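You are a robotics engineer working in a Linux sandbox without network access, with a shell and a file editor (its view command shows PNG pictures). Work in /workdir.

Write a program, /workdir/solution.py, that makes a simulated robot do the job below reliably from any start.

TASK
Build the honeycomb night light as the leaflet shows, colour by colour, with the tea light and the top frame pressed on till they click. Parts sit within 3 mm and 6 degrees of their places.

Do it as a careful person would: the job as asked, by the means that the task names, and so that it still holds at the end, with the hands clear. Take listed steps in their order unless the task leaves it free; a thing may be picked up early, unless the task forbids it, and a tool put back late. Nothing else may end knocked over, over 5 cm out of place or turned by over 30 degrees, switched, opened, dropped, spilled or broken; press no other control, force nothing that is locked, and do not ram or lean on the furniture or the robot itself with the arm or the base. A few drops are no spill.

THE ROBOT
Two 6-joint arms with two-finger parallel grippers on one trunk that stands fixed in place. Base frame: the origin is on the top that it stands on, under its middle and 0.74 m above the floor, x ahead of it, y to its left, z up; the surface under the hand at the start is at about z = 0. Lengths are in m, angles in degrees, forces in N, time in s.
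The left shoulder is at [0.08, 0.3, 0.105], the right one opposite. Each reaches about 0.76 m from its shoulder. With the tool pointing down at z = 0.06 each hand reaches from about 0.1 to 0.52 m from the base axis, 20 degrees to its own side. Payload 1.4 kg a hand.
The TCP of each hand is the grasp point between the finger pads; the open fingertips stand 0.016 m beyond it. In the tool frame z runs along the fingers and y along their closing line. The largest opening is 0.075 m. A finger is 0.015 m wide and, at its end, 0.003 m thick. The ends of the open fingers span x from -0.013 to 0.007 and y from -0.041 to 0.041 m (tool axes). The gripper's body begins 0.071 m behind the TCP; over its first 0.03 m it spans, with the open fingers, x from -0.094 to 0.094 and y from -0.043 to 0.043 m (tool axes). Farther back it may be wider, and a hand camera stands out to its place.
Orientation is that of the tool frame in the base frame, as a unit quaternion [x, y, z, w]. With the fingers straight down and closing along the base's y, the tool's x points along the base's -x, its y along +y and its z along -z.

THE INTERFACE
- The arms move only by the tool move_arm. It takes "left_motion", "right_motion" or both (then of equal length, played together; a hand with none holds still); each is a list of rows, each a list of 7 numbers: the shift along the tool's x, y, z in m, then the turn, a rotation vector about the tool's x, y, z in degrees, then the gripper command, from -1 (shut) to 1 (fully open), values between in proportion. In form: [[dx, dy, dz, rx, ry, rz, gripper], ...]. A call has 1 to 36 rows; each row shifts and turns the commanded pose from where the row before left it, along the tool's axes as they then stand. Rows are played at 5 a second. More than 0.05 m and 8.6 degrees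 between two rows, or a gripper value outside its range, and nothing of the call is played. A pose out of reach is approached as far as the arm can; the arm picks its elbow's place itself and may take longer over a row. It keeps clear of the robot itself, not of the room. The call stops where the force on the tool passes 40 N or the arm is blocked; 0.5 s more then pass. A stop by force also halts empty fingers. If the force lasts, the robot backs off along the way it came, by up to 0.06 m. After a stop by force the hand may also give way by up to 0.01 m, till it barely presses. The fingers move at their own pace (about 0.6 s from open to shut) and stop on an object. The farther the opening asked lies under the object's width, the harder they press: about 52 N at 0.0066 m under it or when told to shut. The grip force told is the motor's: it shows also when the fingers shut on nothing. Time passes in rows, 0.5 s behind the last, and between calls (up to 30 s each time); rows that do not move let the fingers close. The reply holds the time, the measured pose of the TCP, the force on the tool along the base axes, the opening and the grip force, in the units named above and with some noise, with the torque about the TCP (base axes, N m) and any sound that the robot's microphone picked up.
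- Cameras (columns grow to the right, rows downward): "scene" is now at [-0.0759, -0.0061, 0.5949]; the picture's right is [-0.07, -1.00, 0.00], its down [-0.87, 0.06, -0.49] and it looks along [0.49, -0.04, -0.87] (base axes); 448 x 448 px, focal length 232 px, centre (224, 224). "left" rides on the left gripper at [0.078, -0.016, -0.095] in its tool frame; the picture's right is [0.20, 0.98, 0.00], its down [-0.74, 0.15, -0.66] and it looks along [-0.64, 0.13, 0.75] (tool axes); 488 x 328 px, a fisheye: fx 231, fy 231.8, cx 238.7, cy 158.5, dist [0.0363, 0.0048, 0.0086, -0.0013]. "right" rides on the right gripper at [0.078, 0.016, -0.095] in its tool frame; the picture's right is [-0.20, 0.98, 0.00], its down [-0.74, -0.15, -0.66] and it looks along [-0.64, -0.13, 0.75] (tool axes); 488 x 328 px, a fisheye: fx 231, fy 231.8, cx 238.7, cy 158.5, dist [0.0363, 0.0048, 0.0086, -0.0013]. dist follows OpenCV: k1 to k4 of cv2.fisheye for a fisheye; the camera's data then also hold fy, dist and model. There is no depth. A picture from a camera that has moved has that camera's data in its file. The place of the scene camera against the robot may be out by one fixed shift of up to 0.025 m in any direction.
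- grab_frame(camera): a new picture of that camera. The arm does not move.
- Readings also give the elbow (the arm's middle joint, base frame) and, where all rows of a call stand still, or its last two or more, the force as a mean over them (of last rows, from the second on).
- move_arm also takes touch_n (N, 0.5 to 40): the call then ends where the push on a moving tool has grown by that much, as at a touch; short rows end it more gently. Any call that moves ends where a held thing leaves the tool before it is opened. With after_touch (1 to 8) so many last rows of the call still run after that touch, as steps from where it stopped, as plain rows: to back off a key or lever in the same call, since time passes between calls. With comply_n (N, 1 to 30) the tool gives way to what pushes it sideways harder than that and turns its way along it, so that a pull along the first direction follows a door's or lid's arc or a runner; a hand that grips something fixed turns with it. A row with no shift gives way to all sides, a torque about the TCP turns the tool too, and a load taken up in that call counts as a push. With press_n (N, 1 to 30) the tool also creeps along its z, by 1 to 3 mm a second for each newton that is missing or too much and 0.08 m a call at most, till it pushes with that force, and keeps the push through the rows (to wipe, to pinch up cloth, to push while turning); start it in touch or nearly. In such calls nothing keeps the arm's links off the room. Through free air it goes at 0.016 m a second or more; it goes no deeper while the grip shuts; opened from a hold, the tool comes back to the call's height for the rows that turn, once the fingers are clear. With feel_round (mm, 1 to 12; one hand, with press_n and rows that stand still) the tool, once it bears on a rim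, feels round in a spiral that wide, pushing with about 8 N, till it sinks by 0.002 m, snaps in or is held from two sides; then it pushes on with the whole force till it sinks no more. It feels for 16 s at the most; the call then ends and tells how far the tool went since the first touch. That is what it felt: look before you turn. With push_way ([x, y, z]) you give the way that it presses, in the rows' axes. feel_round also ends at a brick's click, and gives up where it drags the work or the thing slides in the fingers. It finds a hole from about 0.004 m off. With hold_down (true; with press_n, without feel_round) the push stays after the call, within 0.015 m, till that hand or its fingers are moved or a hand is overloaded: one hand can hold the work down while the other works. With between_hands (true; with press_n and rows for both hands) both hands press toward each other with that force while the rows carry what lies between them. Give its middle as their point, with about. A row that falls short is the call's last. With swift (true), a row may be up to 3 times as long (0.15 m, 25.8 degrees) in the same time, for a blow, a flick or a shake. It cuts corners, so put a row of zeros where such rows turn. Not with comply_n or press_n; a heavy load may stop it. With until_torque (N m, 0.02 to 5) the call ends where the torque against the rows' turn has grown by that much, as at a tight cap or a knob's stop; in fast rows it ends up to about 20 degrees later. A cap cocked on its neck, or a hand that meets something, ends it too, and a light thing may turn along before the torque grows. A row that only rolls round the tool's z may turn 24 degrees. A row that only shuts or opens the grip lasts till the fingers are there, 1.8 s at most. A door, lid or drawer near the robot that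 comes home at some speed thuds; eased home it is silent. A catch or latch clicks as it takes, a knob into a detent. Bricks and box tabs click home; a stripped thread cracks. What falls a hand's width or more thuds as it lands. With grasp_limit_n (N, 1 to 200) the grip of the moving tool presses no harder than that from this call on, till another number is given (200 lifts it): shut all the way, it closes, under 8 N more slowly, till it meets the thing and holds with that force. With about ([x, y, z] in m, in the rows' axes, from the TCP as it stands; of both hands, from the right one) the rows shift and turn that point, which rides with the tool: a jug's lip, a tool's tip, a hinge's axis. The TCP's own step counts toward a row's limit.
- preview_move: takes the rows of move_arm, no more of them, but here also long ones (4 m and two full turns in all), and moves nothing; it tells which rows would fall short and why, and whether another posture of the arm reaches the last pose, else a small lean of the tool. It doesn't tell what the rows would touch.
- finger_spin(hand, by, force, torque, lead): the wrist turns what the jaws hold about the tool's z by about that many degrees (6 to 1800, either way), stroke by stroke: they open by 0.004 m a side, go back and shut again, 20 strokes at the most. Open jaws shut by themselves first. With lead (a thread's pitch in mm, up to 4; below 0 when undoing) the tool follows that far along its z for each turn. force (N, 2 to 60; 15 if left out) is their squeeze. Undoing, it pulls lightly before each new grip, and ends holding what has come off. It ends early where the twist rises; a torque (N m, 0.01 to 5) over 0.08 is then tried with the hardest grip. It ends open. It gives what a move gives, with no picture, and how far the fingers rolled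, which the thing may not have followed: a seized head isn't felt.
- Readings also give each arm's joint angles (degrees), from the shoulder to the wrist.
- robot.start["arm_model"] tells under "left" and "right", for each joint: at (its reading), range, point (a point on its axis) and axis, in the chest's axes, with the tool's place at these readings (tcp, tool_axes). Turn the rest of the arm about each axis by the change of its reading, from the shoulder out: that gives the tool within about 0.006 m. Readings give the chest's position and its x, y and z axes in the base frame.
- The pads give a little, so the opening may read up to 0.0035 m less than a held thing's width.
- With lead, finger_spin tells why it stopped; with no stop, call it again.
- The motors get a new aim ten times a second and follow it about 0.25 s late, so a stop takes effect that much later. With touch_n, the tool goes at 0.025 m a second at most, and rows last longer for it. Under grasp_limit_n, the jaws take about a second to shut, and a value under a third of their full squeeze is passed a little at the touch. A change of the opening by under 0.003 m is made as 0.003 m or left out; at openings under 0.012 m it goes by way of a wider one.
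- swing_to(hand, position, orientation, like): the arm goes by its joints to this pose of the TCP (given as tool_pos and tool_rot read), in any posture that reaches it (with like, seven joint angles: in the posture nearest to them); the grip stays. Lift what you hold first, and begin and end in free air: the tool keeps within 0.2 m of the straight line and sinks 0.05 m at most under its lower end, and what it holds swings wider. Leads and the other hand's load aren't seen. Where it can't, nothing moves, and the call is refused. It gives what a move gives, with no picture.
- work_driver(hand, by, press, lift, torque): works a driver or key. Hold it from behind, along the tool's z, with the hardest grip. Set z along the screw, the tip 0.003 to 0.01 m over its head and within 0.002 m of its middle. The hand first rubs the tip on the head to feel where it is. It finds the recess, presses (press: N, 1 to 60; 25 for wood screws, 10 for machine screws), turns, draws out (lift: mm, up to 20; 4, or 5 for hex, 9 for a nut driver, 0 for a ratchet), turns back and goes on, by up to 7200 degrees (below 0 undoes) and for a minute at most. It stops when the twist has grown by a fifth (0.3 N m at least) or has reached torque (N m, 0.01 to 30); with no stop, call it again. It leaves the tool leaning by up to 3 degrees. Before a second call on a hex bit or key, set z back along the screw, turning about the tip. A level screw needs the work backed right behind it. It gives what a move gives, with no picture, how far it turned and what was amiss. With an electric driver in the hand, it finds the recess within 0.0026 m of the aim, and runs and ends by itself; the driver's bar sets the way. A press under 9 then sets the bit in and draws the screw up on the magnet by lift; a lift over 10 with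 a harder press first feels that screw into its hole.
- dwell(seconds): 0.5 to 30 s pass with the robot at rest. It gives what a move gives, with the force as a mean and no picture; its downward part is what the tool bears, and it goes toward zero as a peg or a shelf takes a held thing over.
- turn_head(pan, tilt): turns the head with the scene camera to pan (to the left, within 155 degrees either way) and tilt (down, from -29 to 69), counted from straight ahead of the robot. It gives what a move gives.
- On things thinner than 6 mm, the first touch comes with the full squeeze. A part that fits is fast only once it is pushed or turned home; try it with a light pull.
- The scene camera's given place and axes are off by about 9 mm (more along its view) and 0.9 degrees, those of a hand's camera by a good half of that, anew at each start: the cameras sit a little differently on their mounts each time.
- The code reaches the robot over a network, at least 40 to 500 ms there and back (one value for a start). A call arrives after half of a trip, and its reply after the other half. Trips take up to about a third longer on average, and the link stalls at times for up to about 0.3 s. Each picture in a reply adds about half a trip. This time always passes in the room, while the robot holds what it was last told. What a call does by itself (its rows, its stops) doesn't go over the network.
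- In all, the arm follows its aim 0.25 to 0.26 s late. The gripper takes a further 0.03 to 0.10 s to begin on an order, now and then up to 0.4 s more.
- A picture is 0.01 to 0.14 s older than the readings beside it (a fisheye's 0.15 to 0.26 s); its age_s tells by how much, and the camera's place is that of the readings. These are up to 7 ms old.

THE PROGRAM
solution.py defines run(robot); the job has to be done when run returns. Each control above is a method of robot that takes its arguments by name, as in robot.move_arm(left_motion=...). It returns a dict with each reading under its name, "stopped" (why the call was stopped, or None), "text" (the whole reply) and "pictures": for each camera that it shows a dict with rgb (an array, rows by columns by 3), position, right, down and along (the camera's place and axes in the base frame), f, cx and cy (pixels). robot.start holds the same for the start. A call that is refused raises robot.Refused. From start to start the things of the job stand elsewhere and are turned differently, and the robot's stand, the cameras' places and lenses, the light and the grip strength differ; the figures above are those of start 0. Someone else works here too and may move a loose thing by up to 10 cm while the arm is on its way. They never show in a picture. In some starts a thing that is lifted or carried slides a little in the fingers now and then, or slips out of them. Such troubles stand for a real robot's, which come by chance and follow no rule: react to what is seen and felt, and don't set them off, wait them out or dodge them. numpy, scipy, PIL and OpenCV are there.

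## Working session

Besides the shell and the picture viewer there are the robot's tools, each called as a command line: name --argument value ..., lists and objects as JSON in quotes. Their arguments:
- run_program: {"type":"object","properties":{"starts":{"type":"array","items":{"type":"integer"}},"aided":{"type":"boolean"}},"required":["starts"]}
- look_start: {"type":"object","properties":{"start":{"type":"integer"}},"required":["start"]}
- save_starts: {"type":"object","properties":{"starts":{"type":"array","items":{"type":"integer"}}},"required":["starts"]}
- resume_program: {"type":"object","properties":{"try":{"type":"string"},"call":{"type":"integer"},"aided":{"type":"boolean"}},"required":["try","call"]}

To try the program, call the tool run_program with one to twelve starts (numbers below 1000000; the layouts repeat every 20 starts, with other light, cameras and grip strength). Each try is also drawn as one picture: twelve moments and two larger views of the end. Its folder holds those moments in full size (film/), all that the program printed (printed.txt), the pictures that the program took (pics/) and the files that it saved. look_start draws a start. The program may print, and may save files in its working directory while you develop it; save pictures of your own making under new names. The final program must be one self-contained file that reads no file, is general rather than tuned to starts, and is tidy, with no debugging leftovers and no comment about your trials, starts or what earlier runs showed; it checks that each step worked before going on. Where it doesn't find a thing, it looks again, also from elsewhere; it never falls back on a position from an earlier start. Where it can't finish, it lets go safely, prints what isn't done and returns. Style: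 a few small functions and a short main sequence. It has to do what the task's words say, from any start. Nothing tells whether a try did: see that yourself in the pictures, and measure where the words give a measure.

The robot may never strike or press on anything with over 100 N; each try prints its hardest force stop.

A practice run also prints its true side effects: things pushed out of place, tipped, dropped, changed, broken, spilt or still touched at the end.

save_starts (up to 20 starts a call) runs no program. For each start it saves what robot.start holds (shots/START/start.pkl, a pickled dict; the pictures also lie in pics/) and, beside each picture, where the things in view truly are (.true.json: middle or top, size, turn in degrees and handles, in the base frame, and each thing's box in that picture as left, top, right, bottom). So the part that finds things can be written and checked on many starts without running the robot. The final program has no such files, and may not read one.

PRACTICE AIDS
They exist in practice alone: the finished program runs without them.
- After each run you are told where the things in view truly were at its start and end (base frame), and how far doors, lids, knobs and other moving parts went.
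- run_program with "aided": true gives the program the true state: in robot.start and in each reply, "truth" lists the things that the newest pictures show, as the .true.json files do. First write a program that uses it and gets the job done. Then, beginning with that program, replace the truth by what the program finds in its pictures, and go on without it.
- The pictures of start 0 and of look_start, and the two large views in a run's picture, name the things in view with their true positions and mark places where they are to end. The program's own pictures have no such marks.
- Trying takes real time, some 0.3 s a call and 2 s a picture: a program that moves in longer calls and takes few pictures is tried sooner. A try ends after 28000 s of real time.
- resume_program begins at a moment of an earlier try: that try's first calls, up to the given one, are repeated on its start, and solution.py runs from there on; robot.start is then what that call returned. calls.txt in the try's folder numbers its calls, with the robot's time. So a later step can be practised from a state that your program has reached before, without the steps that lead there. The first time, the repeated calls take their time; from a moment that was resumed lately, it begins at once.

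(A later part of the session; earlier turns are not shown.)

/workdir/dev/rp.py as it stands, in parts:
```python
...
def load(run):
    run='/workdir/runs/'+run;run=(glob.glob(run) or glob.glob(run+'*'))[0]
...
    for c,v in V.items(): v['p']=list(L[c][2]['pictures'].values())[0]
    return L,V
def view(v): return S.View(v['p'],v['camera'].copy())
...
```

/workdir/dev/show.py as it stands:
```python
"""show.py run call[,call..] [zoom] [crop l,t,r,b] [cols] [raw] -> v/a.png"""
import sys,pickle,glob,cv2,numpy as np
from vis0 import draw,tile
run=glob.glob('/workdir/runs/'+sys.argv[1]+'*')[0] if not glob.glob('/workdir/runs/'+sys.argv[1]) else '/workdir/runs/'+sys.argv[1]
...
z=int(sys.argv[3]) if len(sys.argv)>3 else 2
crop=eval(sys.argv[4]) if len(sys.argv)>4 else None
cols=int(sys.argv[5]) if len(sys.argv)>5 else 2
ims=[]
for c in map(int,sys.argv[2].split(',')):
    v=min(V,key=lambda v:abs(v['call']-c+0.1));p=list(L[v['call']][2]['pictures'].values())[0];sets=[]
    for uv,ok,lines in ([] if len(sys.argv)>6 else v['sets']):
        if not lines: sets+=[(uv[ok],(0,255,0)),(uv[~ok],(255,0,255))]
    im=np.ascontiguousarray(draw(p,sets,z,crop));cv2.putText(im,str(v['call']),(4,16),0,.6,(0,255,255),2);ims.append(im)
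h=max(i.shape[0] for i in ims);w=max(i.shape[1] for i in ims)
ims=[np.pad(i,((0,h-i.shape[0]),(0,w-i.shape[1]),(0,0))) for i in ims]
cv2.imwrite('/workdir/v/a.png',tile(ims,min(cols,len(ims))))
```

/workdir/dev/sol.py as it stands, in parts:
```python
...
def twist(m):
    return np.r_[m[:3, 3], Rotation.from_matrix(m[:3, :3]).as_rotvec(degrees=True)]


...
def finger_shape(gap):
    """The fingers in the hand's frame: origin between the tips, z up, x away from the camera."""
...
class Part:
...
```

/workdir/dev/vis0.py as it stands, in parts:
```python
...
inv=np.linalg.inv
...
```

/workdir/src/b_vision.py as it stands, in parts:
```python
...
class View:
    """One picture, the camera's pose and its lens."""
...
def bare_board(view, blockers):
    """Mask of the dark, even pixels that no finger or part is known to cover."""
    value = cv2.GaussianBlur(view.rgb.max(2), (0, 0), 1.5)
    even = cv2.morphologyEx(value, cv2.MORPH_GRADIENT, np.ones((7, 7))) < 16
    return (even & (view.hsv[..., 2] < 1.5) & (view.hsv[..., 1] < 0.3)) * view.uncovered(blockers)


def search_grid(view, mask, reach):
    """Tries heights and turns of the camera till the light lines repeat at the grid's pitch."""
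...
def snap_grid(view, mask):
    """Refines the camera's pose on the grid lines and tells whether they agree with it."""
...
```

View /workdir/runs/015_start39/film.png

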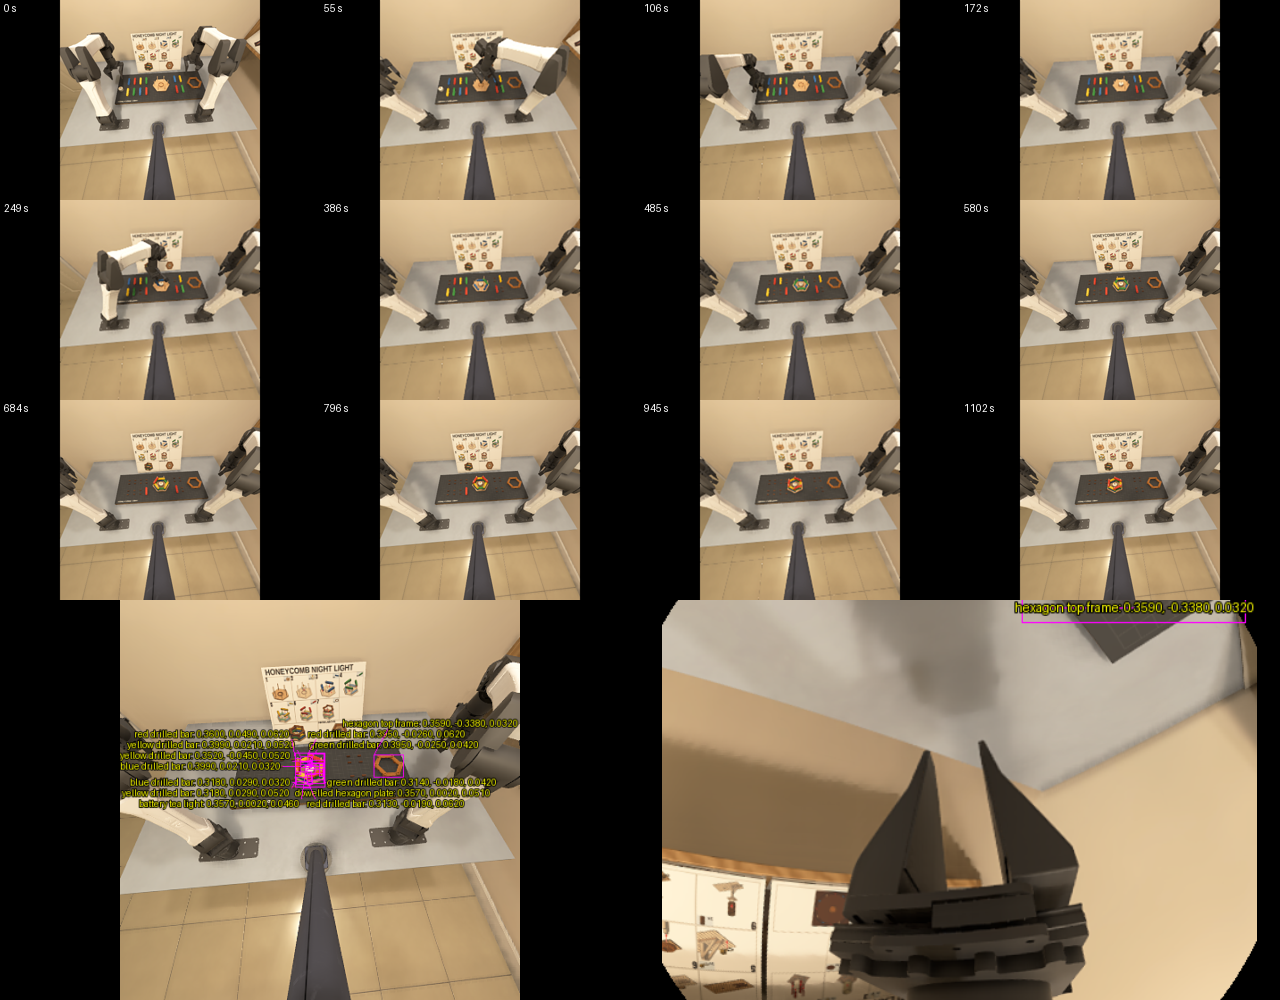

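```bash
cd /workdir && python3 dev/moves.py 015_start39 430 450 held | grep -i frame | cut -c1-150; python3 dev/moves.py 015_start37 390 470 held | cut -c1-150; awk -F'[# ]' '$2>=390 && $2<=470' runs/015_start37/dbg.txt | cut -c1-170; python3 dev/show.py 015_start39 348,352,441,443 1.5 None 2
```

```text
442 873.4 hexagon top frame [ 360 -339   33  -90    1] -> [364 -43  78 -93  22] held [[0.9, 0.6, -0.4]]
444 882.4 hexagon top frame [364 -43  78 -93  22] -> [ 356 -338   44  -92   12] held [[-0.9, 0.2, 1.0]]
446 886.1 hexagon top frame [ 356 -338   44  -92   12] -> [ 360 -338   36  -91    6] held [[-0.5, 0.9, 5.2]]
447 887.4 hexagon top frame [ 360 -338   36  -91    6] -> [ 359 -338   32  -91    0]  [[0.3, 0.3, -0.7]]
== /workdir/runs/015_start37
401 672.1 hexagon top frame [ 332 -327   32  -93    0] -> [ 334 -201   31  -87    7]  [[0.2, 0.0, 0.1]]
425 728.1 hexagon top frame [ 335 -202   31  -87    6] -> [346 -36 102 -93   0] held [[0.5, -0.1, -0.4]]
427 730.5 hexagon top frame [346 -36 102 -93   0] -> [346 -36  92 -93   1] held [[0.4, 2.5, 0.0]]
436 740.5 hexagon top frame [344 -37  92 -93   1] -> [344 -37  79 -93   1] held [[-0.7, -0.2, -0.2]]
438 742.6 hexagon top frame [344 -37  79 -93   1] -> [344 -37  74 -93   1] held [[0.8, 0.7, 0.8]]
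#391 scene frame [(0.9, [-2.0, -306.0])]
#391 costs [[1.0]] 0 0
#393 measure frame [  -0.09 -298.04    8.00   -0.00    0.00   -0.04] [(198, 82), (58, 47), (26, 29), (11, 22)]
#393 measure frame [  -0.07 -298.07    7.97    0.01    0.06   -0.05] [(219, 86), (217, 85), (200, 82), (88, 57)]
#393 plan right lean 7 31.0 heading 30 30
#395     track 0.83 0.83 [ 0.07 -0.02 -0.08 -0.10 -0.06 -0.05]
#397     track 0.92 0.91 [-0.01  0.01  0.05  0.01 -0.10  0.02]
#397     steer 0 [ 0.02 -0.66 -0.06]
#400     track 0.92 0.89 [-0.08  0.04  0.10  0.07 -0.03  0.03]
#400   closed gap 14.9 [-0.07  0.45  0.05  0.26  0.12 -0.16]
#401 TEXT 672.1 ['stopped in row 10 (right hand): the held thing left the tool; the commanded pose is now the measured one']
#401 TROUBLE the right arm stopped: stopped in row 10 (right hand): the held thing left the tool; the commanded pose is now the measured one
#407     plate 0.62 [-0.56 -9.50  0.11]
#407   seated 0.29 [-0.04  0.04 -0.15 -0.18 -1.58 -0.11] [-0.38  0.23  0.27]
#407 TROUBLE the frame part is not on its place
#410 scene frame [(0.79, [-6.0, -176.0])]
#412 measure frame [  -2.26 -174.02    8.00    0.00    0.00    5.21] [(44, 47), (30, 39), (28, 39), (23, 34)]
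#412 measure frame [  -2.83 -173.35    6.59    5.67    3.32    5.47] [(154, 89), (152, 88), (150, 88), (150, 88)]
#414 costs [[0.0]] 0 0
#416 measure frame [  -2.03 -174.62    8.00    0.00    0.00    4.10] [(30, 33), (21, 27), (17, 26), (16, 23)]
#416 measure frame [  -2.79 -173.27    6.59    5.63    3.25    5.43] [(187, 78), (187, 78), (187, 78), (187, 78)]
#416 plan right lean 7 31.0 heading 35 30
#418     track 0.85 0.85 [ 0.07 -0.02 -0.08 -0.03 -0.05 -0.02]
#420     track 0.90 0.89 [ 0.06 -0.01 -0.05  0.08 -0.04  0.04]
#421     steer 1 [ 0.01 -0.74 -0.03]
#424     track 0.91 0.91 [-0.15  0.06  0.19  0.09 -0.01  0.02]
#424   closed gap 14.9 [-0.09  0.60  0.47  0.59  0.09 -0.15]
#426     track 0.87 0.89 [-0.24 -0.01  0.21  0.03  0.09 -0.00]
#426     plate 0.71 [-0.38 -9.56  0.09]
#426   over [ 2.15  1.78 29.88  0.03 -0.14 -0.06]
#428     track 0.89 0.89 [-0.25  0.04  0.21  0.02  0.11 -0.01]
#428     plate 0.69 [-0.36 -9.50 -0.01]
#428   hover 2.0 [ 1.79  1.23  4.51  0.81 -0.81 -0.00]
#431     steer 3 [ 0.39  0.02 -0.10]
#432     track 0.91 0.91 [-0.34  0.09  0.31  0.04  0.17  0.01]
#432     plate 0.66 [-0.44 -9.47  0.04]
#432   hover 0.8 [ 0.14  1.01  4.44  0.82 -0.27 -0.02]
#434     steer 2 [ 0.06  0.31 -0.02]
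#435     track 0.92 0.91 [-0.29  0.06  0.26  0.05  0.16  0.07]
#435     plate 0.67 [-0.42 -9.46  0.02]
#435   hover 0.3 [-0.01  0.41  4.59  0.70 -0.30 -0.07]
#437     track 0.79 0.81 [-0.34  0.13  0.36  0.14  0.16  0.09]
#437     plate 0.67 [-0.33 -9.58  0.05]
#437   dipped [-0.46 -0.04 -7.84 -0.81  0.95 -0.10]
#441     plate 0.63 [-0.48 -9.48  0.18]
#441   seated 0.70 [ 0.13  0.14  1.85 -0.22 -0.09 -0.10] [-0.31  0.25  0.33]
#446 look left True jump [ 0.15  3.60  0.04]
#447     steer 1 [ 0.50 -0.48  0.00]
#451     steer 1 [-0.54 -0.79 -0.00]
#464 TEXT 786.0 ['heard: snap']
#464    press True 16 [1.1, 1.1, 16.4] [-1.15  0.27 -3.90]
#469     plate 0.62 [ -0.22 -11.27   0.51]
#469   seated 0.69 [-0.10  0.03  0.76 -0.08  0.12 -0.06] [-0.04 -1.53  0.67]Traceback (most recent call last):
  File "/workdir/dev/show.py", line 6, in <module>
    z=int(sys.argv[3]) if len(sys.argv)>3 else 2
      ~~~^^^^^^^^^^^^^
ValueError: invalid literal for int() with base 10: '1.5'
```

View /workdir/v/a.png

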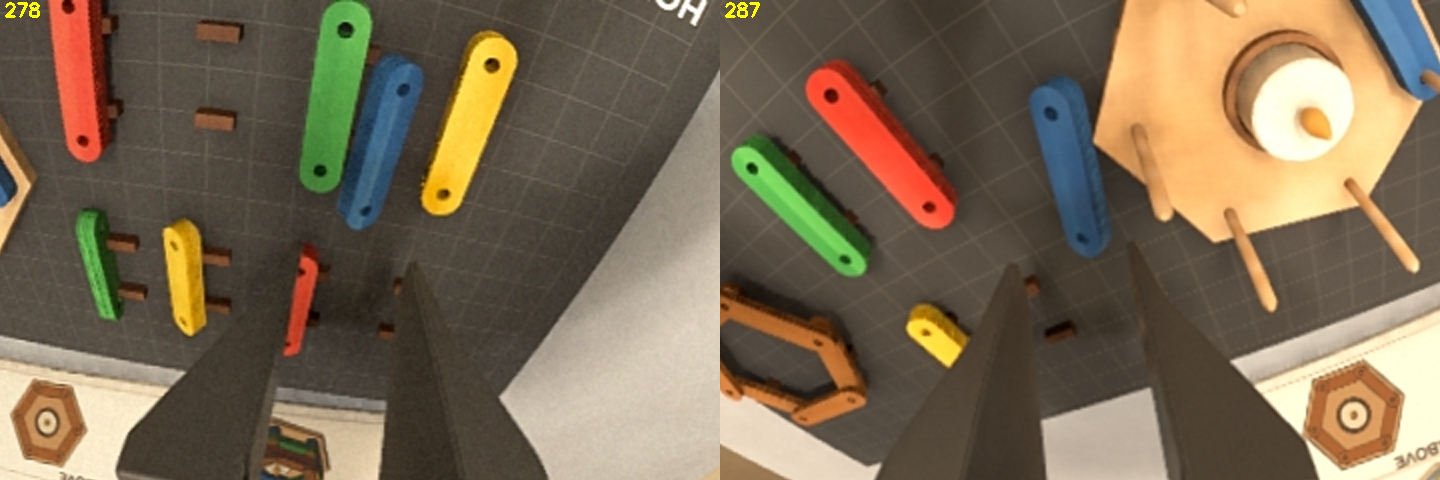

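```bash
cd /workdir && python3 dev/show.py 015_start39 348,352,441,443 2 "(60,0,430,300)" 2
```

```text
(no output)
```

View /workdir/v/a.png

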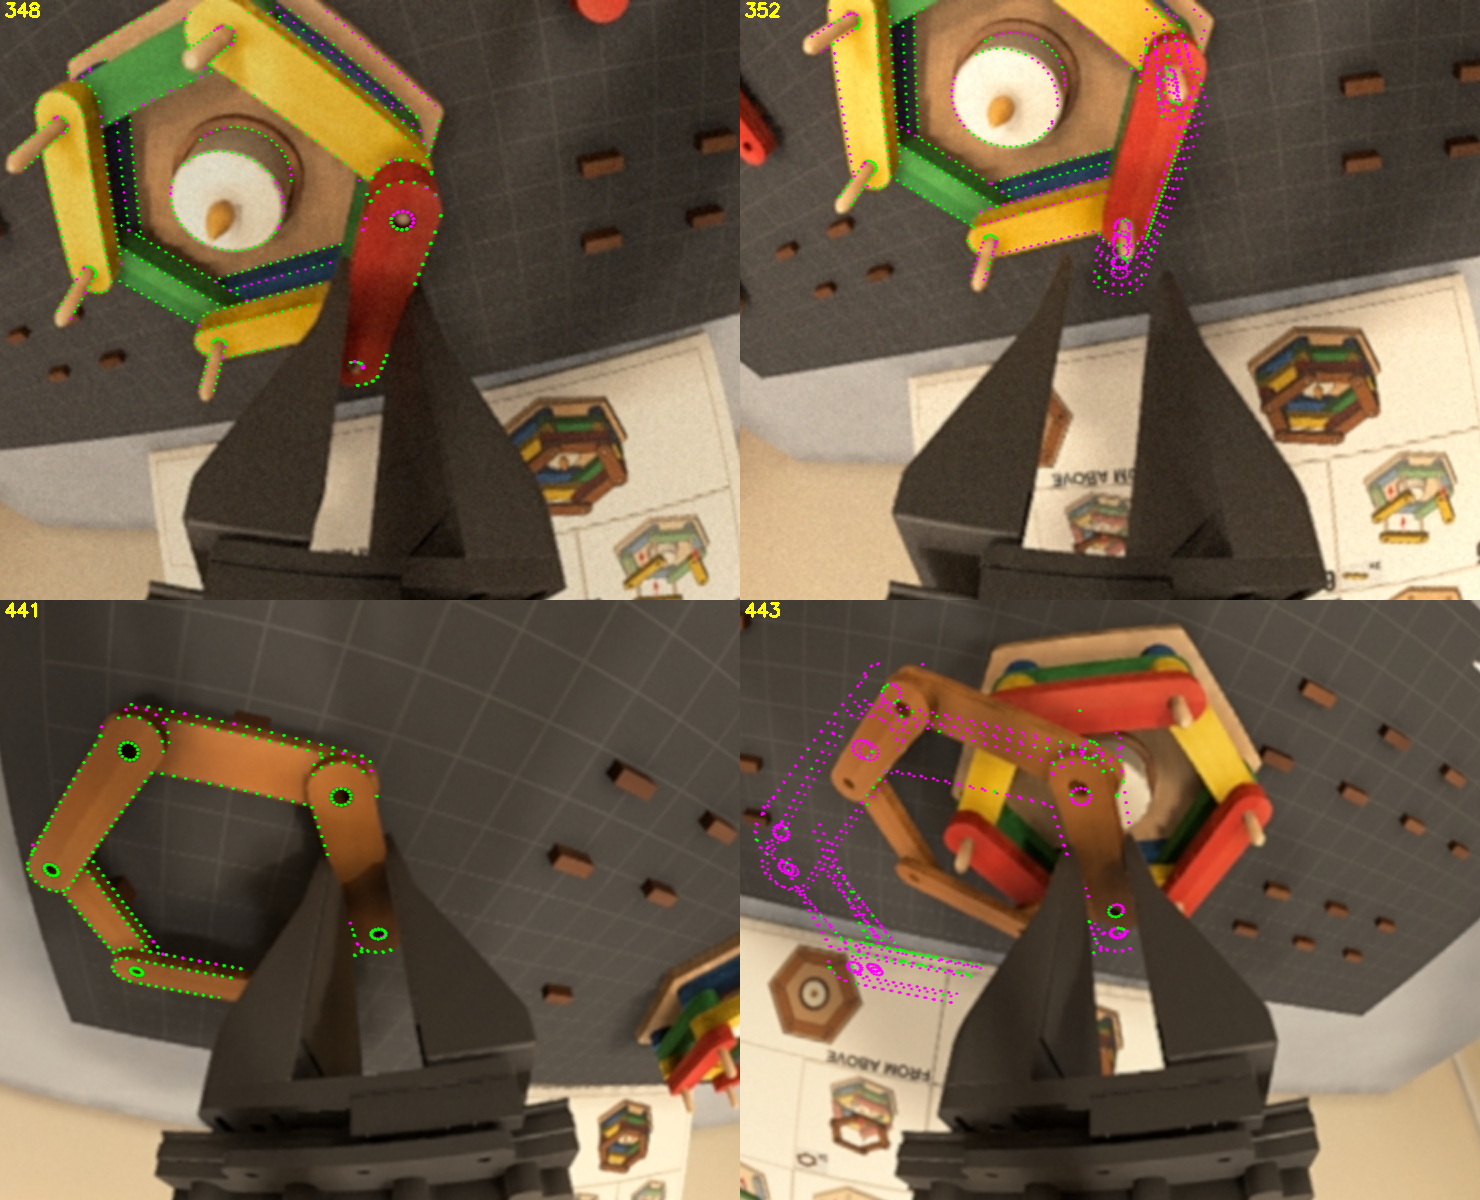

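```bash
cd /workdir && cat dev/logs.py dev/rp.py; cat > /tmp/a.py <<'E'
import sys;sys.path.insert(0,'dev')
import pickle,numpy as np
for run,calls in (('015_start39',range(439,446)),('015_start37',range(398,403)),('015_start37',range(422,427))):
    L=pickle.load(open(f'runs/{run}/log.pkl','rb'))
    for c in calls:
        n,k,r=L[c]
        print(run,c,n,len(k.get('right_motion',[])),{x:r.get(x) for x in ('clock','right_finger_gap','right_finger_force','right_tool_pos','right_force','heard')})
        for t in r.get('truth',[]) or []:
            if 'frame' in t.get('name',''): print('    ',t)
E
python3 /tmp/a.py; grep -n "def grips" -A12 runs/014_start2/solution.py
```

```text
import pickle,glob,cv2
class Pic(dict):
    def __getitem__(s,k): return cv2.imread(dict.__getitem__(s,'file'))[...,::-1].copy() if k=='rgb' else dict.__getitem__(s,k)
def loadlog(run):
    L=pickle.load(open(run+'/log.pkl','rb'))
    F=iter(sorted((f for f in glob.glob(run+'/pics/*.png') if '/000_' not in f),key=lambda f:int(f.split('/')[-1].split('_')[0])))
    for n,k,r in L[1:]:
        for c,p in list((r.get('pictures') or {}).items()):
            if p['rgb'] is None:
                f=next(F);assert c in f;r['pictures'][c]=Pic(p,file=f)
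    return L
import sol as S, pickle, glob, numpy as np, cv2
from numpy.linalg import inv,norm
from vis0 import draw,tile
np.set_printoptions(precision=2,suppress=True,linewidth=190,floatmode='fixed',sign=' ')
def load(run):
    run='/workdir/runs/'+run;run=(glob.glob(run) or glob.glob(run+'*'))[0]
    L=__import__('logs').loadlog(run);V={v['call']:v for v in pickle.load(open(run+'/views.pkl','rb'))}
    for c,v in V.items(): v['p']=list(L[c][2]['pictures'].values())[0]
    return L,V
def view(v): return S.View(v['p'],v['camera'].copy())
def fingers(v): return S.Part('f',v['hand'],S.finger_shape(v['gap']))
015_start39 439 move_arm 5 {'clock': 866.5, 'right_finger_gap': 0.0308, 'right_finger_force': 0.1, 'right_tool_pos': [0.3378, -0.2984, 0.0411], 'right_force': [-0.8, 0.0, -0.6], 'heard': None}
     {'name': 'hexagon top frame', 'centre': [0.359, -0.339, 0.032], 'size': [0.127, 0.114, 0.01], 'yaw': -90.0, 'tilt': 0, 'foot_top_z': [0.027, 0.037]}
015_start39 440 move_arm 2 {'clock': 867.8, 'right_finger_gap': 0.0148, 'right_finger_force': 60.5, 'right_tool_pos': [0.3378, -0.2982, 0.0412], 'right_force': [-0.2, -0.5, -0.5], 'heard': None}
     {'name': 'hexagon top frame', 'centre': [0.36, -0.339, 0.033], 'size': [0.127, 0.114, 0.01], 'yaw': -90.0, 'tilt': 1, 'foot_top_z': [0.027, 0.039]}
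015_start39 441 grab_frame 0 {'clock': None, 'right_finger_gap': None, 'right_finger_force': None, 'right_tool_pos': None, 'right_force': None, 'heard': None}
     {'name': 'hexagon top frame', 'centre': [0.36, -0.339, 0.033], 'size': [0.127, 0.114, 0.01], 'yaw': -90.0, 'tilt': 1, 'foot_top_z': [0.027, 0.039]}
015_start39 442 move_arm 18 {'clock': 873.4, 'right_finger_gap': 0.0152, 'right_finger_force': 60.1, 'right_tool_pos': [0.3452, -0.0055, 0.1141], 'right_force': [0.9, 0.6, -0.4], 'heard': None}
     {'name': 'hexagon top frame', 'centre': [0.364, -0.043, 0.078], 'size': [0.127, 0.114, 0.01], 'yaw': -93.0, 'tilt': 22, 'foot_top_z': [0.041, 0.115]}
015_start39 443 grab_frame 0 {'clock': None, 'right_finger_gap': None, 'right_finger_force': None, 'right_tool_pos': None, 'right_force': None, 'heard': None}
     {'name': 'hexagon top frame', 'centre': [0.364, -0.043, 0.078], 'size': [0.127, 0.114, 0.01], 'yaw': -93.0, 'tilt': 22, 'foot_top_z': [0.041, 0.115]}
015_start39 444 move_arm 28 {'clock': 882.4, 'right_finger_gap': 0.0152, 'right_finger_force': 60.4, 'right_tool_pos': [0.3355, -0.2978, 0.0676], 'right_force': [-0.9, 0.2, 1.0], 'heard': None}
     {'name': 'hexagon top frame', 'centre': [0.356, -0.338, 0.044], 'size': [0.127, 0.114, 0.01], 'yaw': -92.0, 'tilt': 12, 'foot_top_z': [0.021, 0.066]}
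015_start39 445 grab_frame 0 {'clock': None, 'right_finger_gap': None, 'right_finger_force': None, 'right_tool_pos': None, 'right_force': None, 'heard': None}
     {'name': 'hexagon top frame', 'centre': [0.358, -0.337, 0.044], 'size': [0.127, 0.114, 0.01], 'yaw': -92.0, 'tilt': 12, 'foot_top_z': [0.021, 0.066]}
015_start37 398 move_arm 6 {'clock': 667.3, 'right_finger_gap': 0.0309, 'right_finger_force': 0.0, 'right_tool_pos': [0.3093, -0.2848, 0.0416], 'right_force': [-0.7, 0.4, -0.6], 'heard': None}
     {'name': 'hexagon top frame', 'centre': [0.331, -0.326, 0.032], 'size': [0.127, 0.114, 0.01], 'yaw': -93.0, 'tilt': 0, 'foot_top_z': [0.027, 0.037]}
015_start37 399 move_arm 2 {'clock': 668.4, 'right_finger_gap': 0.0149, 'right_finger_force': 60.1, 'right_tool_pos': [0.3094, -0.2849, 0.0416], 'right_force': [0.2, -0.1, 0.1], 'heard': None}
     {'name': 'hexagon top frame', 'centre': [0.332, -0.327, 0.032], 'size': [0.127, 0.114, 0.01], 'yaw': -93.0, 'tilt': 0, 'foot_top_z': [0.027, 0.038]}
015_start37 400 grab_frame 0 {'clock': None, 'right_finger_gap': None, 'right_finger_force': None, 'right_tool_pos': None, 'right_force': None, 'heard': None}
     {'name': 'hexagon top frame', 'centre': [0.332, -0.327, 0.032], 'size': [0.127, 0.114, 0.01], 'yaw': -93.0, 'tilt': 0, 'foot_top_z': [0.027, 0.038]}
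015_start37 401 move_arm 18 {'clock': 672.1, 'right_finger_gap': 0.0, 'right_finger_force': 46.3, 'right_tool_pos': [0.3224, -0.1279, 0.1119], 'right_force': [0.2, 0.0, 0.1], 'heard': None}
     {'name': 'hexagon top frame', 'centre': [0.334, -0.201, 0.031], 'size': [0.127, 0.114, 0.01], 'yaw': -87.0, 'tilt': 7, 'foot_top_z': [0.016, 0.045]}
015_start37 402 move_arm 2 {'clock': 673.1, 'right_finger_gap': 0.0099, 'right_finger_force': 0.0, 'right_tool_pos': [0.3224, -0.1279, 0.112], 'right_force': [-1.1, 0.7, 0.8], 'heard': None}
     {'name': 'hexagon top frame', 'centre': [0.334, -0.201, 0.031], 'size': [0.127, 0.114, 0.01], 'yaw': -87.0, 'tilt': 7, 'foot_top_z': [0.016, 0.045]}
015_start37 422 move_arm 6 {'clock': 722.7, 'right_finger_gap': 0.031, 'right_finger_force': 0.2, 'right_tool_pos': [0.31, -0.1636, 0.046], 'right_force': [-1.1, -0.1, 0.2], 'heard': None}
     {'name': 'hexagon top frame', 'centre': [0.334, -0.201, 0.031], 'size': [0.127, 0.114, 0.01], 'yaw': -87.0, 'tilt': 7, 'foot_top_z': [0.016, 0.045]}
015_start37 423 move_arm 2 {'clock': 723.8, 'right_finger_gap': 0.0149, 'right_finger_force': 60.4, 'right_tool_pos': [0.3101, -0.1636, 0.0461], 'right_force': [-0.4, 0.2, 0.2], 'heard': None}
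     {'name': 'hexagon top frame', 'centre': [0.335, -0.202, 0.031], 'size': [0.127, 0.114, 0.01], 'yaw': -87.0, 'tilt': 6, 'foot_top_z': [0.017, 0.045]}
015_start37 424 grab_frame 0 {'clock': None, 'right_finger_gap': None, 'right_finger_force': None, 'right_tool_pos': None, 'right_force': None, 'heard': None}
     {'name': 'hexagon top frame', 'centre': [0.335, -0.202, 0.031], 'size': [0.127, 0.114, 0.01], 'yaw': -87.0, 'tilt': 6, 'foot_top_z': [0.017, 0.045]}
015_start37 425 move_arm 15 {'clock': 728.1, 'right_finger_gap': 0.0149, 'right_finger_force': 60.1, 'right_tool_pos': [0.3245, 0.0077, 0.1154], 'right_force': [0.5, -0.1, -0.4], 'heard': None}
     {'name': 'hexagon top frame', 'centre': [0.346, -0.036, 0.102], 'size': [0.127, 0.114, 0.01], 'yaw': -93.0, 'tilt': 0, 'foot_top_z': [0.096, 0.107]}
015_start37 426 grab_frame 0 {'clock': None, 'right_finger_gap': None, 'right_finger_force': None, 'right_tool_pos': None, 'right_force': None, 'heard': None}
     {'name': 'hexagon top frame', 'centre': [0.346, -0.036, 0.102], 'size': [0.127, 0.114, 0.01], 'yaw': -93.0, 'tilt': 0, 'foot_top_z': [0.096, 0.107]}
827:def grips(kind):
828-    """Upright poses of the hand on a part, in the part's frame."""
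829-    if kind == "light":
830-        return [pose(z=10.5, rz=turn) for turn in range(0, 360, 30)]
831-    middles = [hexagon_side(k) for k in (0, 2, 4)] if kind == "frame" else [pose(z=-2)]
832-    return [middle @ pose(rz=turn) for middle in middles for turn in (0, 180)]
833-
834-
835-def plans(arm, part, seat, plate):
836-    """Ways for this arm to take the part and set it on the seat: cost, grip, turned seat."""
837-    period = 30 if part.kind == "light" else part.shape.period
838-    for upright, turn in itertools.product(grips(part.kind), range(0, 360, period)):
839-        turned = seat @ pose(rz=turn)
```

```bash
cd /workdir && cat runs/015_start39/printed.txt | tail -8; cat dev/show.py; grep -c "look" runs/015_*/dbg.txt; grep -h "look" runs/015_start39/dbg.txt | head -60
```

```text
Stopped: the plate is not where it was. Not done: 1 frame
"""show.py run call[,call..] [zoom] [crop l,t,r,b] [cols] [raw] -> v/a.png"""
import sys,pickle,glob,cv2,numpy as np
from vis0 import draw,tile
run=glob.glob('/workdir/runs/'+sys.argv[1]+'*')[0] if not glob.glob('/workdir/runs/'+sys.argv[1]) else '/workdir/runs/'+sys.argv[1]
L=__import__('logs').loadlog(run);V=pickle.load(open(run+'/views.pkl','rb'))
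z=int(sys.argv[3]) if len(sys.argv)>3 else 2
crop=eval(sys.argv[4]) if len(sys.argv)>4 else None
cols=int(sys.argv[5]) if len(sys.argv)>5 else 2
ims=[]
for c in map(int,sys.argv[2].split(',')):
    v=min(V,key=lambda v:abs(v['call']-c+0.1));p=list(L[v['call']][2]['pictures'].values())[0];sets=[]
    for uv,ok,lines in ([] if len(sys.argv)>6 else v['sets']):
        if not lines: sets+=[(uv[ok],(0,255,0)),(uv[~ok],(255,0,255))]
    im=np.ascontiguousarray(draw(p,sets,z,crop));cv2.putText(im,str(v['call']),(4,16),0,.6,(0,255,255),2);ims.append(im)
h=max(i.shape[0] for i in ims);w=max(i.shape[1] for i in ims)
ims=[np.pad(i,((0,h-i.shape[0]),(0,w-i.shape[1]),(0,0))) for i in ims]
cv2.imwrite('/workdir/v/a.png',tile(ims,min(cols,len(ims))))
runs/015_start20/dbg.txt:4
runs/015_start22/dbg.txt:3
runs/015_start23/dbg.txt:2
runs/015_start24/dbg.txt:3
runs/015_start25/dbg.txt:2
runs/015_start27/dbg.txt:4
runs/015_start31/dbg.txt:2
runs/015_start32/dbg.txt:2
runs/015_start34/dbg.txt:3
runs/015_start37/dbg.txt:4
runs/015_start38/dbg.txt:2
runs/015_start39/dbg.txt:10
#9 look left True jump [ -0.42   6.21 -10.17]
#15 look left True jump [-0.49 -3.53  0.45]
#23 look right True jump [ 6.55 -4.95  2.51]
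#29 look right True jump [ 3.08  4.62  1.05]
#50 look left True jump [-1.48  4.22 -2.81]
#110 look left True jump [ 4.17 -2.77  3.73]
#226 look left True jump [ 1.91 -4.79  4.21]
#352 look left True jump [-3.03  3.89 -4.93]
#357 look left True jump [ 0.60 -4.06  4.60]
#359 look left True jump [ 3.72  0.67  1.31]
```

```bash
cd /workdir && nproc && cat > dev/t16.py <<'E'
import sys;sys.path.insert(0,'/workdir/dev')
from rp import *
from multiprocessing import Pool
S.D=lambda *a:None
def one(run):
    L,V=load(run);out=[]
    for c,v in V.items():
        if 'arm' not in v: continue
        sets=[s for s in v['sets'] if s[2]]
        out.append((c,v['arm']=='left',len(sets),len(sets[-1][1]),sets[-1][1].mean(),v['camera'][2,3],norm((v['hand']-v['before'])[:3,3])))
    o=np.array(out)[10:]
    s=run
    for a in (1,0):
        m=o[o[:,1]==a]
        s+='\n   %s n=%d retries=%d pts min %d agree p1/p10/p50 %s jump p50/p90/max %s'%('RL'[a],len(m),(m[:,2]>1).sum(),m[:,3].min(),np.percentile(m[:,4],[0,10,50]),np.percentile(m[:,6],[50,90,100]))
    if '39' in run: s+='\n'+str(o[(o[:,6]>3)|(o[:,4]<0.7)])
    return s
if __name__=='__main__':
    for s in Pool(4).map(one,[r.split('/')[-1] for r in sorted(glob.glob('/workdir/runs/'+sys.argv[1]))]): print(s)
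E
python3 dev/t16.py '015_*'
```

```text
2
015_start20
   L n=82 retries=0 pts min 151 agree p1/p10/p50 [ 0.84  0.95  0.97] jump p50/p90/max [ 0.53  1.16  2.08]
   R n=47 retries=0 pts min 536 agree p1/p10/p50 [ 0.95  0.96  0.98] jump p50/p90/max [ 0.47  1.23  2.31]
015_start22
   L n=1 retries=0 pts min 684 agree p1/p10/p50 [ 0.99  0.99  0.99] jump p50/p90/max [ 2.04  2.04  2.04]
   R n=128 retries=0 pts min 267 agree p1/p10/p50 [ 0.92  0.95  0.97] jump p50/p90/max [ 0.60  1.46  2.51]
015_start23
   L n=85 retries=0 pts min 162 agree p1/p10/p50 [ 0.83  0.95  0.98] jump p50/p90/max [ 0.55  1.31  2.06]
   R n=48 retries=0 pts min 407 agree p1/p10/p50 [ 0.96  0.98  0.99] jump p50/p90/max [ 0.79  1.80  3.02]
015_start24
   L n=57 retries=0 pts min 273 agree p1/p10/p50 [ 0.88  0.95  0.98] jump p50/p90/max [ 0.55  1.45  2.24]
   R n=74 retries=0 pts min 383 agree p1/p10/p50 [ 0.97  0.98  0.99] jump p50/p90/max [ 0.65  1.43  2.60]
015_start25
   L n=82 retries=0 pts min 217 agree p1/p10/p50 [ 0.88  0.95  0.99] jump p50/p90/max [ 0.57  1.38  2.48]
   R n=47 retries=0 pts min 367 agree p1/p10/p50 [ 0.96  0.98  0.99] jump p50/p90/max [ 0.51  1.47  2.06]
015_start27
   L n=83 retries=0 pts min 154 agree p1/p10/p50 [ 0.85  0.95  0.99] jump p50/p90/max [ 0.46  1.11  1.96]
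   R n=48 retries=0 pts min 428 agree p1/p10/p50 [ 0.94  0.96  0.97] jump p50/p90/max [ 0.56  1.32  2.23]
015_start31
   L n=80 retries=0 pts min 168 agree p1/p10/p50 [ 0.85  0.95  0.99] jump p50/p90/max [ 0.57  1.45  2.12]
   R n=45 retries=0 pts min 524 agree p1/p10/p50 [ 0.97  0.97  0.99] jump p50/p90/max [ 0.49  1.35  2.27]
015_start32
   L n=84 retries=0 pts min 265 agree p1/p10/p50 [ 0.88  0.92  0.96] jump p50/p90/max [ 0.45  1.06  1.68]
   R n=46 retries=0 pts min 491 agree p1/p10/p50 [ 0.95  0.97  0.99] jump p50/p90/max [ 0.55  1.20  2.21]
015_start34
   L n=83 retries=0 pts min 206 agree p1/p10/p50 [ 0.84  0.95  0.97] jump p50/p90/max [ 0.52  1.44  2.42]
   R n=47 retries=0 pts min 412 agree p1/p10/p50 [ 0.97  0.98  0.99] jump p50/p90/max [ 0.58  1.32  2.35]
015_start37
   L n=84 retries=0 pts min 174 agree p1/p10/p50 [ 0.86  0.95  0.98] jump p50/p90/max [ 0.68  1.82  3.61]
   R n=53 retries=0 pts min 490 agree p1/p10/p50 [ 0.82  0.85  0.88] jump p50/p90/max [ 0.76  1.57  2.26]
015_start38
   L n=81 retries=0 pts min 168 agree p1/p10/p50 [ 0.89  0.94  0.98] jump p50/p90/max [ 0.59  1.44  1.77]
   R n=49 retries=0 pts min 502 agree p1/p10/p50 [ 0.97  0.98  0.99] jump p50/p90/max [ 0.63  1.40  1.91]
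015_start39
   L n=94 retries=0 pts min 184 agree p1/p10/p50 [ 0.70  0.90  0.93] jump p50/p90/max [ 0.83  3.01  6.97]
   R n=50 retries=0 pts min 453 agree p1/p10/p50 [ 0.96  0.98  0.99] jump p50/p90/max [ 0.47  0.95  1.95]
[[  50.00    1.00    1.00  628.00    0.93  168.84    5.29]
 [  52.00    1.00    1.00  566.00    0.91  117.74    3.02]
 [ 110.00    1.00    1.00  754.00    0.91  162.44    6.24]
 [ 201.00    1.00    1.00  793.00    0.91  161.27    4.55]
 [ 226.00    1.00    1.00  758.00    0.92  161.58    6.66]
 [ 235.00    1.00    1.00  591.00    0.93  168.10    3.50]
 [ 352.00    1.00    1.00  703.00    0.70  172.29    6.97]
 [ 357.00    1.00    1.00  669.00    0.90  174.36    6.17]
 [ 359.00    1.00    1.00  643.00    0.93  154.72    4.00]
 [ 407.00    1.00    1.00  901.00    0.93  160.53    3.14]]
```

```bash
cd /workdir && cat > /tmp/a.py <<'E'
import sys;sys.path.insert(0,'/workdir/dev')
from rp import *
import time
S.D=lambda *a:None
L,V=load('015_start39')
snap=S.View.snap;last=[0]
def sn(v,*a,**k):
    o=snap(v,*a,**k);last[0]=o[1].mean();return o
S.View.snap=sn
for c in (50,110,226,348,352,357,359):
    v=V[c];w=view(v);guess=v['before']@v['mount'];w.camera=guess
    f=S.Part('f',v['before'],S.finger_shape(v['gap']));mask=S.bare_board(w,[f])
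    print(c,'q',v['q'],'slack',v['slack'])
    for reach in [(0, 0, 0, 0), (4, 1.2, 1.2, 1.5), (12, 4, 4, 4)]:
        t=time.time();w.camera=guess;S.search_grid(w,mask,reach);s=''
        for _ in range(3):
            S.snap_grid(w,mask);s+=' %.2f %s'%(last[0],S.twist(inv(v['before'])@w.camera@inv(v['mount'])))
        print('   %.2fs'%(time.time()-t),s)
E
python3 /tmp/a.py
```

```text
50 q [ 54.22  45.36  40.20  76.93  89.79 -14.90] slack [-0.19 -0.94  2.18 -1.14  0.03 -0.06]
   0.08s  0.93 [-4.86  0.22 -2.02  0.18  0.21  0.14] 0.94 [-4.81  0.25 -2.04  0.17  0.24  0.14] 0.94 [-4.82  0.25 -2.03  0.17  0.24  0.14]
   0.07s  0.94 [-4.84  0.26 -2.02  0.17  0.22  0.13] 0.94 [-4.81  0.25 -2.04  0.17  0.24  0.14] 0.94 [-4.82  0.25 -2.03  0.17  0.24  0.14]
   0.23s  0.94 [-4.84  0.26 -2.02  0.17  0.22  0.13] 0.94 [-4.81  0.25 -2.04  0.17  0.24  0.14] 0.94 [-4.82  0.25 -2.03  0.17  0.24  0.14]
110 q [  37.89    5.02  101.88   59.27   94.80   35.70] slack [-0.17 -0.09  0.23 -0.25 -0.23 -0.25]
   0.09s  0.91 [ 4.61 -2.76  3.18 -0.44  0.05  0.04] 0.92 [ 4.63 -2.75  3.19 -0.45  0.07  0.04] 0.92 [ 4.63 -2.75  3.19 -0.45  0.07  0.04]
   0.09s  0.91 [ 4.63 -2.74  3.19 -0.45  0.07  0.04] 0.92 [ 4.63 -2.75  3.19 -0.45  0.07  0.04] 0.92 [ 4.63 -2.75  3.19 -0.45  0.07  0.04]
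   0.32s  0.92 [ 4.63 -2.74  3.18 -0.45  0.07  0.04] 0.92 [ 4.63 -2.75  3.19 -0.45  0.07  0.04] 0.92 [ 4.63 -2.75  3.19 -0.45  0.07  0.04]
226 q [ 34.94  32.27  65.72  68.84  94.32  32.79] slack [ 0.20 -0.09  0.07 -0.18  0.08  0.01]
   0.09s  0.92 [ 2.42 -4.78  3.94  0.04  0.60 -0.17] 0.92 [ 2.42 -4.78  3.94  0.04  0.60 -0.17] 0.92 [ 2.42 -4.78  3.94  0.04  0.60 -0.17]
   0.10s  0.92 [ 2.41 -4.78  3.95  0.04  0.60 -0.18] 0.92 [ 2.42 -4.78  3.94  0.04  0.60 -0.17] 0.92 [ 2.42 -4.78  3.94  0.04  0.60 -0.17]
   0.33s  0.92 [ 2.41 -4.78  3.95  0.04  0.60 -0.18] 0.92 [ 2.42 -4.78  3.94  0.04  0.60 -0.17] 0.92 [ 2.42 -4.78  3.94  0.04  0.60 -0.17]
348 q [ 46.51  44.21  49.01  74.00  92.20  13.80] slack [-0.04 -0.42  0.90 -0.61 -0.01 -0.08]
   0.08s  0.92 [-0.04  0.56 -0.54 -0.02  0.01  0.07] 0.92 [-0.03  0.56 -0.55 -0.02  0.02  0.07] 0.92 [-0.03  0.56 -0.55 -0.02  0.02  0.07]
   0.09s  0.92 [-0.04  0.56 -0.54 -0.02  0.01  0.07] 0.92 [-0.03  0.56 -0.55 -0.02  0.02  0.07] 0.92 [-0.03  0.56 -0.55 -0.02  0.02  0.07]
   0.31s  0.92 [-0.04  0.56 -0.54 -0.02  0.01  0.07] 0.92 [-0.03  0.56 -0.55 -0.02  0.02  0.07] 0.92 [-0.03  0.56 -0.55 -0.02  0.02  0.07]
352 q [ 46.37  45.22  38.49  76.38  92.01  13.70] slack [-0.31 -0.48  2.14 -0.46 -0.55 -0.27]
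   0.09s  0.70 [-5.46  1.93 -3.74 -0.15  1.43  0.07] 0.94 [-6.11  2.16 -5.91  0.44  0.84  0.03] 0.93 [-6.09  2.16 -5.88  0.44  0.85  0.03]
   0.09s  0.94 [-6.08  2.15 -5.89  0.44  0.86  0.03] 0.93 [-6.09  2.16 -5.88  0.44  0.85  0.03] 0.93 [-6.09  2.16 -5.88  0.44  0.85  0.03]
   0.28s  0.93 [-6.08  2.15 -5.89  0.44  0.86  0.03] 0.93 [-6.09  2.16 -5.88  0.44  0.85  0.03] 0.93 [-6.09  2.16 -5.88  0.44  0.85  0.03]
357 q [ 44.82  43.82  40.79  75.68  92.99  12.60] slack [ 0.28 -1.50  2.83 -1.69  0.16  0.03]
   0.09s  0.90 [ 3.34 -3.28  4.05  0.23 -1.68 -0.25] 0.90 [ 3.36 -3.30  4.03  0.24 -1.66 -0.24] 0.90 [ 3.35 -3.30  4.04  0.24 -1.67 -0.24]
   0.09s  0.90 [ 3.35 -3.30  4.04  0.24 -1.67 -0.24] 0.90 [ 3.35 -3.30  4.04  0.24 -1.67 -0.24] 0.90 [ 3.35 -3.30  4.04  0.24 -1.67 -0.24]
   0.28s  0.90 [ 3.34 -3.30  4.03  0.24 -1.68 -0.24] 0.90 [ 3.35 -3.30  4.04  0.24 -1.67 -0.24] 0.90 [ 3.35 -3.30  4.04  0.24 -1.67 -0.24]
359 q [ 41.95  42.80  51.28  71.17  82.88  10.91] slack [-0.09 -0.40  0.66 -0.44  0.16 -0.17]
   0.08s  0.93 [ 3.02  2.21  1.43  0.06  0.11  0.18] 0.92 [ 3.01  2.22  1.44  0.06  0.10  0.18] 0.92 [ 3.01  2.22  1.44  0.06  0.10  0.18]
   0.09s  0.93 [ 3.02  2.21  1.43  0.06  0.11  0.18] 0.92 [ 3.01  2.22  1.44  0.06  0.10  0.18] 0.92 [ 3.01  2.22  1.44  0.06  0.10  0.18]
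   0.31s  0.93 [ 3.02  2.21  1.43  0.06  0.11  0.18] 0.92 [ 3.01  2.22  1.44  0.06  0.10  0.18] 0.92 [ 3.01  2.22  1.44  0.06  0.10  0.18]
```

```bash
cd /workdir && cp -r src src_v3 && cat dev/ed.py dev/t13.py dev/base.py | head -90; grep -h "measure frame" runs/015_*/dbg.txt | cut -c1-150
```

```text
def sub(f,a,b):
    s=open(f).read();assert s.count(a)==1,(f,a,s.count(a));open(f,'w').write(s.replace(a,b))
def between(f,a,b,new):
    s=open(f).read();i=s.index(a);j=s.index(b,i) if b else len(s);open(f,'w').write(s[:i]+new+s[j:])
A,B,C,J=['/workdir/src/'+n+'.py' for n in ('a_geometry','b_vision','c_arm','d_job')]
from rp import *
import sys,time
S.D=print
L,V=load(sys.argv[1])
for c in map(int,sys.argv[3].split(',')):
    v=V[c];w=view(v);t=time.time()
    for kind in sys.argv[2].split(','):
        print('--',c,kind,v['hand'][:3,3],[(np.round(1000*np.array(t['centre'])).tolist(),t['yaw'],t['tilt']) for t in L[c][2]['truth'] if kind in t['name'] and t['tilt']>2])
        for sc,part in S.spot(w,kind,v['hand'],(170,170))[:2]:
            print('  spot %.2f'%sc,S.twist(part.pose))
            S.measure(w,part,[fingers(v)]);t=time.time();p,sh=S.measure(w,part,[fingers(v)],True);print('     centre',(p@[0,0,5,1])[:3],'%.1fs'%(time.time()-t))
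import numpy as np, pickle, time
from scipy.spatial.transform import Rotation as Rot
def rz(a): return Rot.from_euler('z',a,degrees=True).as_matrix()
def ry(a): return Rot.from_euler('y',a,degrees=True).as_matrix()
def rx(a): return Rot.from_euler('x',a,degrees=True).as_matrix()
D0=np.diag([-1.,1,-1])
def down(yaw,pitch=0): return rz(yaw)@ry(-pitch)@D0
def T(R=None,p=None):
    M=np.eye(4)
    if R is not None: M[:3,:3]=R
    if p is not None: M[:3,3]=p
    return M
def pose(r,h): return T(Rot.from_quat(r[h+'_tool_rot']).as_matrix(),r[h+'_tool_pos'])
def joints(r,h): return np.delete(np.array(r[h+'_joint angles']),2)
SG={'left':1,'right':-1}
def fk(h,q):
    s=SG[h]
    R=rz(-s*q[0]);p=np.array([0.06,0.3*s,0.105])+R@[0.02,0,0]
    R=R@ry(q[1]);p=p+R@[0,0,0.264]
    R=R@ry(q[2]-90);p=p+R@[0.245,0,0.06]
    R=R@ry(q[3]-90);p=p+R@[0,0,-0.074]
    R=R@rx(s*(q[4]-90))@rz(s*q[5]);p=p+R@[-0.044,0,-0.1663]
    return T(R@D0,p)
def ik(h,M):
    s=SG[h]
    R=M[:3,:3]@D0
    w=M[:3,3]-R@[-0.044,0,-0.1663]-[0.06,0.3*s,0.105]
    a1=np.degrees(np.arctan2(w[1],w[0]))
    sm,a5,a6=Rot.from_matrix(rz(-a1)@R).as_euler('YXZ',degrees=True)
    e=rz(-a1)@w+ry(sm)@[0,0,0.074]-[0.02,0,0]
    l1,l2=0.264,np.hypot(0.245,0.06);d=np.hypot(e[0],e[2])
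    c=(d*d-l1*l1-l2*l2)/(2*l1*l2)
    if abs(c)>1: return np.full(6,np.nan)
    b=np.arccos(c)
    q2=np.degrees(np.arctan2(e[0],e[2])-np.arctan2(l2*np.sin(b),l1+l2*c))
    q3=np.degrees(b)+np.degrees(np.arctan2(0.06,0.245))
    return np.array([-s*a1,q2,q3,sm+180-q2-q3,90+s*a5,s*a6])
def row(A,B,g):
    D=np.linalg.inv(A)@B
    return [float(v) for v in (*D[:3,3],*Rot.from_matrix(D[:3,:3]).as_rotvec(degrees=True),g)]
def line(A,B,step=0.03,ang=7):
    rv=Rot.from_matrix(A[:3,:3].T@B[:3,:3]).as_rotvec()
    n=int(max(1,np.ceil(np.linalg.norm(B[:3,3]-A[:3,3])/step),np.ceil(np.degrees(np.linalg.norm(rv))/ang)))
    return [T(A[:3,:3]@Rot.from_rotvec(rv*i/n).as_matrix(),A[:3,3]+(B[:3,3]-A[:3,3])*i/n) for i in range(n+1)]
def rows(A,B,g,**k):
    L=line(A,B,**k)
    return [row(a,b,g) for a,b in zip(L,L[1:])]
class Logged:
    def __init__(s,robot): s.robot=robot;s.log=[('start',{},robot.start)];s.start=robot.start;s.Refused=robot.Refused;s.tag='';s.after=lambda r:0
    def __getattr__(s,n):
        def f(**k):
            t=time.time();r=getattr(s.robot,n)(**k);s.log.append((n,dict(k,tag=s.tag,real=time.time()-t),dict(r,pictures={c:dict(p,rgb=None) for c,p in (r.get('pictures') or {}).items()})));s.after(r);return r
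        return f
    def save(s): pickle.dump(s.log,open('log.pkl','wb'))
#378 measure frame [   0.00 -298.04    8.00    0.00    0.00    0.00] [(199, 88), (61, 49), (29, 35), (20, 29)]
#380 measure frame [  -0.07 -298.02    8.00   -0.00    0.00   -0.05] [(195, 82), (51, 45), (23, 30), (17, 27)]
#380 measure frame [  -0.05 -298.06    7.97   -0.02    0.13   -0.10] [(214, 85), (196, 82), (83, 57), (71, 51)]
#398 measure frame [ -20.06 -298.02    8.00   -0.00    0.00   -0.06] [(210, 91), (48, 45), (32, 38), (26, 33)]
#397 measure frame [  -0.10 -278.04    8.00   -0.00    0.00   -0.09] [(199, 86), (38, 39), (27, 32), (13, 23)]
#388 measure frame [  -0.08 -298.02    8.00   -0.00    0.00   -0.02] [(172, 84), (40, 41), (21, 29), (13, 25)]
#388 measure frame [  -0.06 -298.04    7.95   -0.14    0.11   -0.09] [(175, 84), (175, 84), (175, 84), (175, 84)]
#387 measure frame [  19.90 -298.04    8.00   -0.00    0.00    0.00] [(193, 84), (50, 46), (27, 30), (15, 26)]
#387 measure frame [  19.97 -298.10    7.93   -0.13    0.17   -0.10] [(226, 90), (203, 85), (196, 84), (194, 84)]
#366 measure frame [ -20.09 -278.05    8.00   -0.00    0.00   -0.04] [(203, 88), (39, 40), (26, 32), (13, 24)]
#375 measure frame [   0.04 -297.88    8.00   -0.00    0.00   -0.06] [(205, 87), (42, 40), (29, 32), (26, 33)]
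#379 measure frame [  -0.05 -318.04    8.00   -0.00    0.00   -0.08] [(183, 83), (55, 47), (19, 27), (16, 26)]
#379 measure frame [  -0.04 -318.05    7.96   -0.06    0.14   -0.13] [(181, 82), (181, 82), (181, 82), (181, 82)]
#393 measure frame [  -0.09 -298.04    8.00   -0.00    0.00   -0.04] [(198, 82), (58, 47), (26, 29), (11, 22)]
#393 measure frame [  -0.07 -298.07    7.97    0.01    0.06   -0.05] [(219, 86), (217, 85), (200, 82), (88, 57)]
#412 measure frame [  -2.26 -174.02    8.00    0.00    0.00    5.21] [(44, 47), (30, 39), (28, 39), (23, 34)]
#412 measure frame [  -2.83 -173.35    6.59    5.67    3.32    5.47] [(154, 89), (152, 88), (150, 88), (150, 88)]
#416 measure frame [  -2.03 -174.62    8.00    0.00    0.00    4.10] [(30, 33), (21, 27), (17, 26), (16, 23)]
#416 measure frame [  -2.79 -173.27    6.59    5.63    3.25    5.43] [(187, 78), (187, 78), (187, 78), (187, 78)]
#389 measure frame [ -20.05 -298.02    8.00   -0.00    0.00   -0.03] [(219, 87), (53, 46), (17, 27), (14, 22)]
#434 measure frame [  -0.05 -318.06    8.00   -0.00    0.00   -0.03] [(177, 85), (53, 48), (26, 33), (19, 29)]
```

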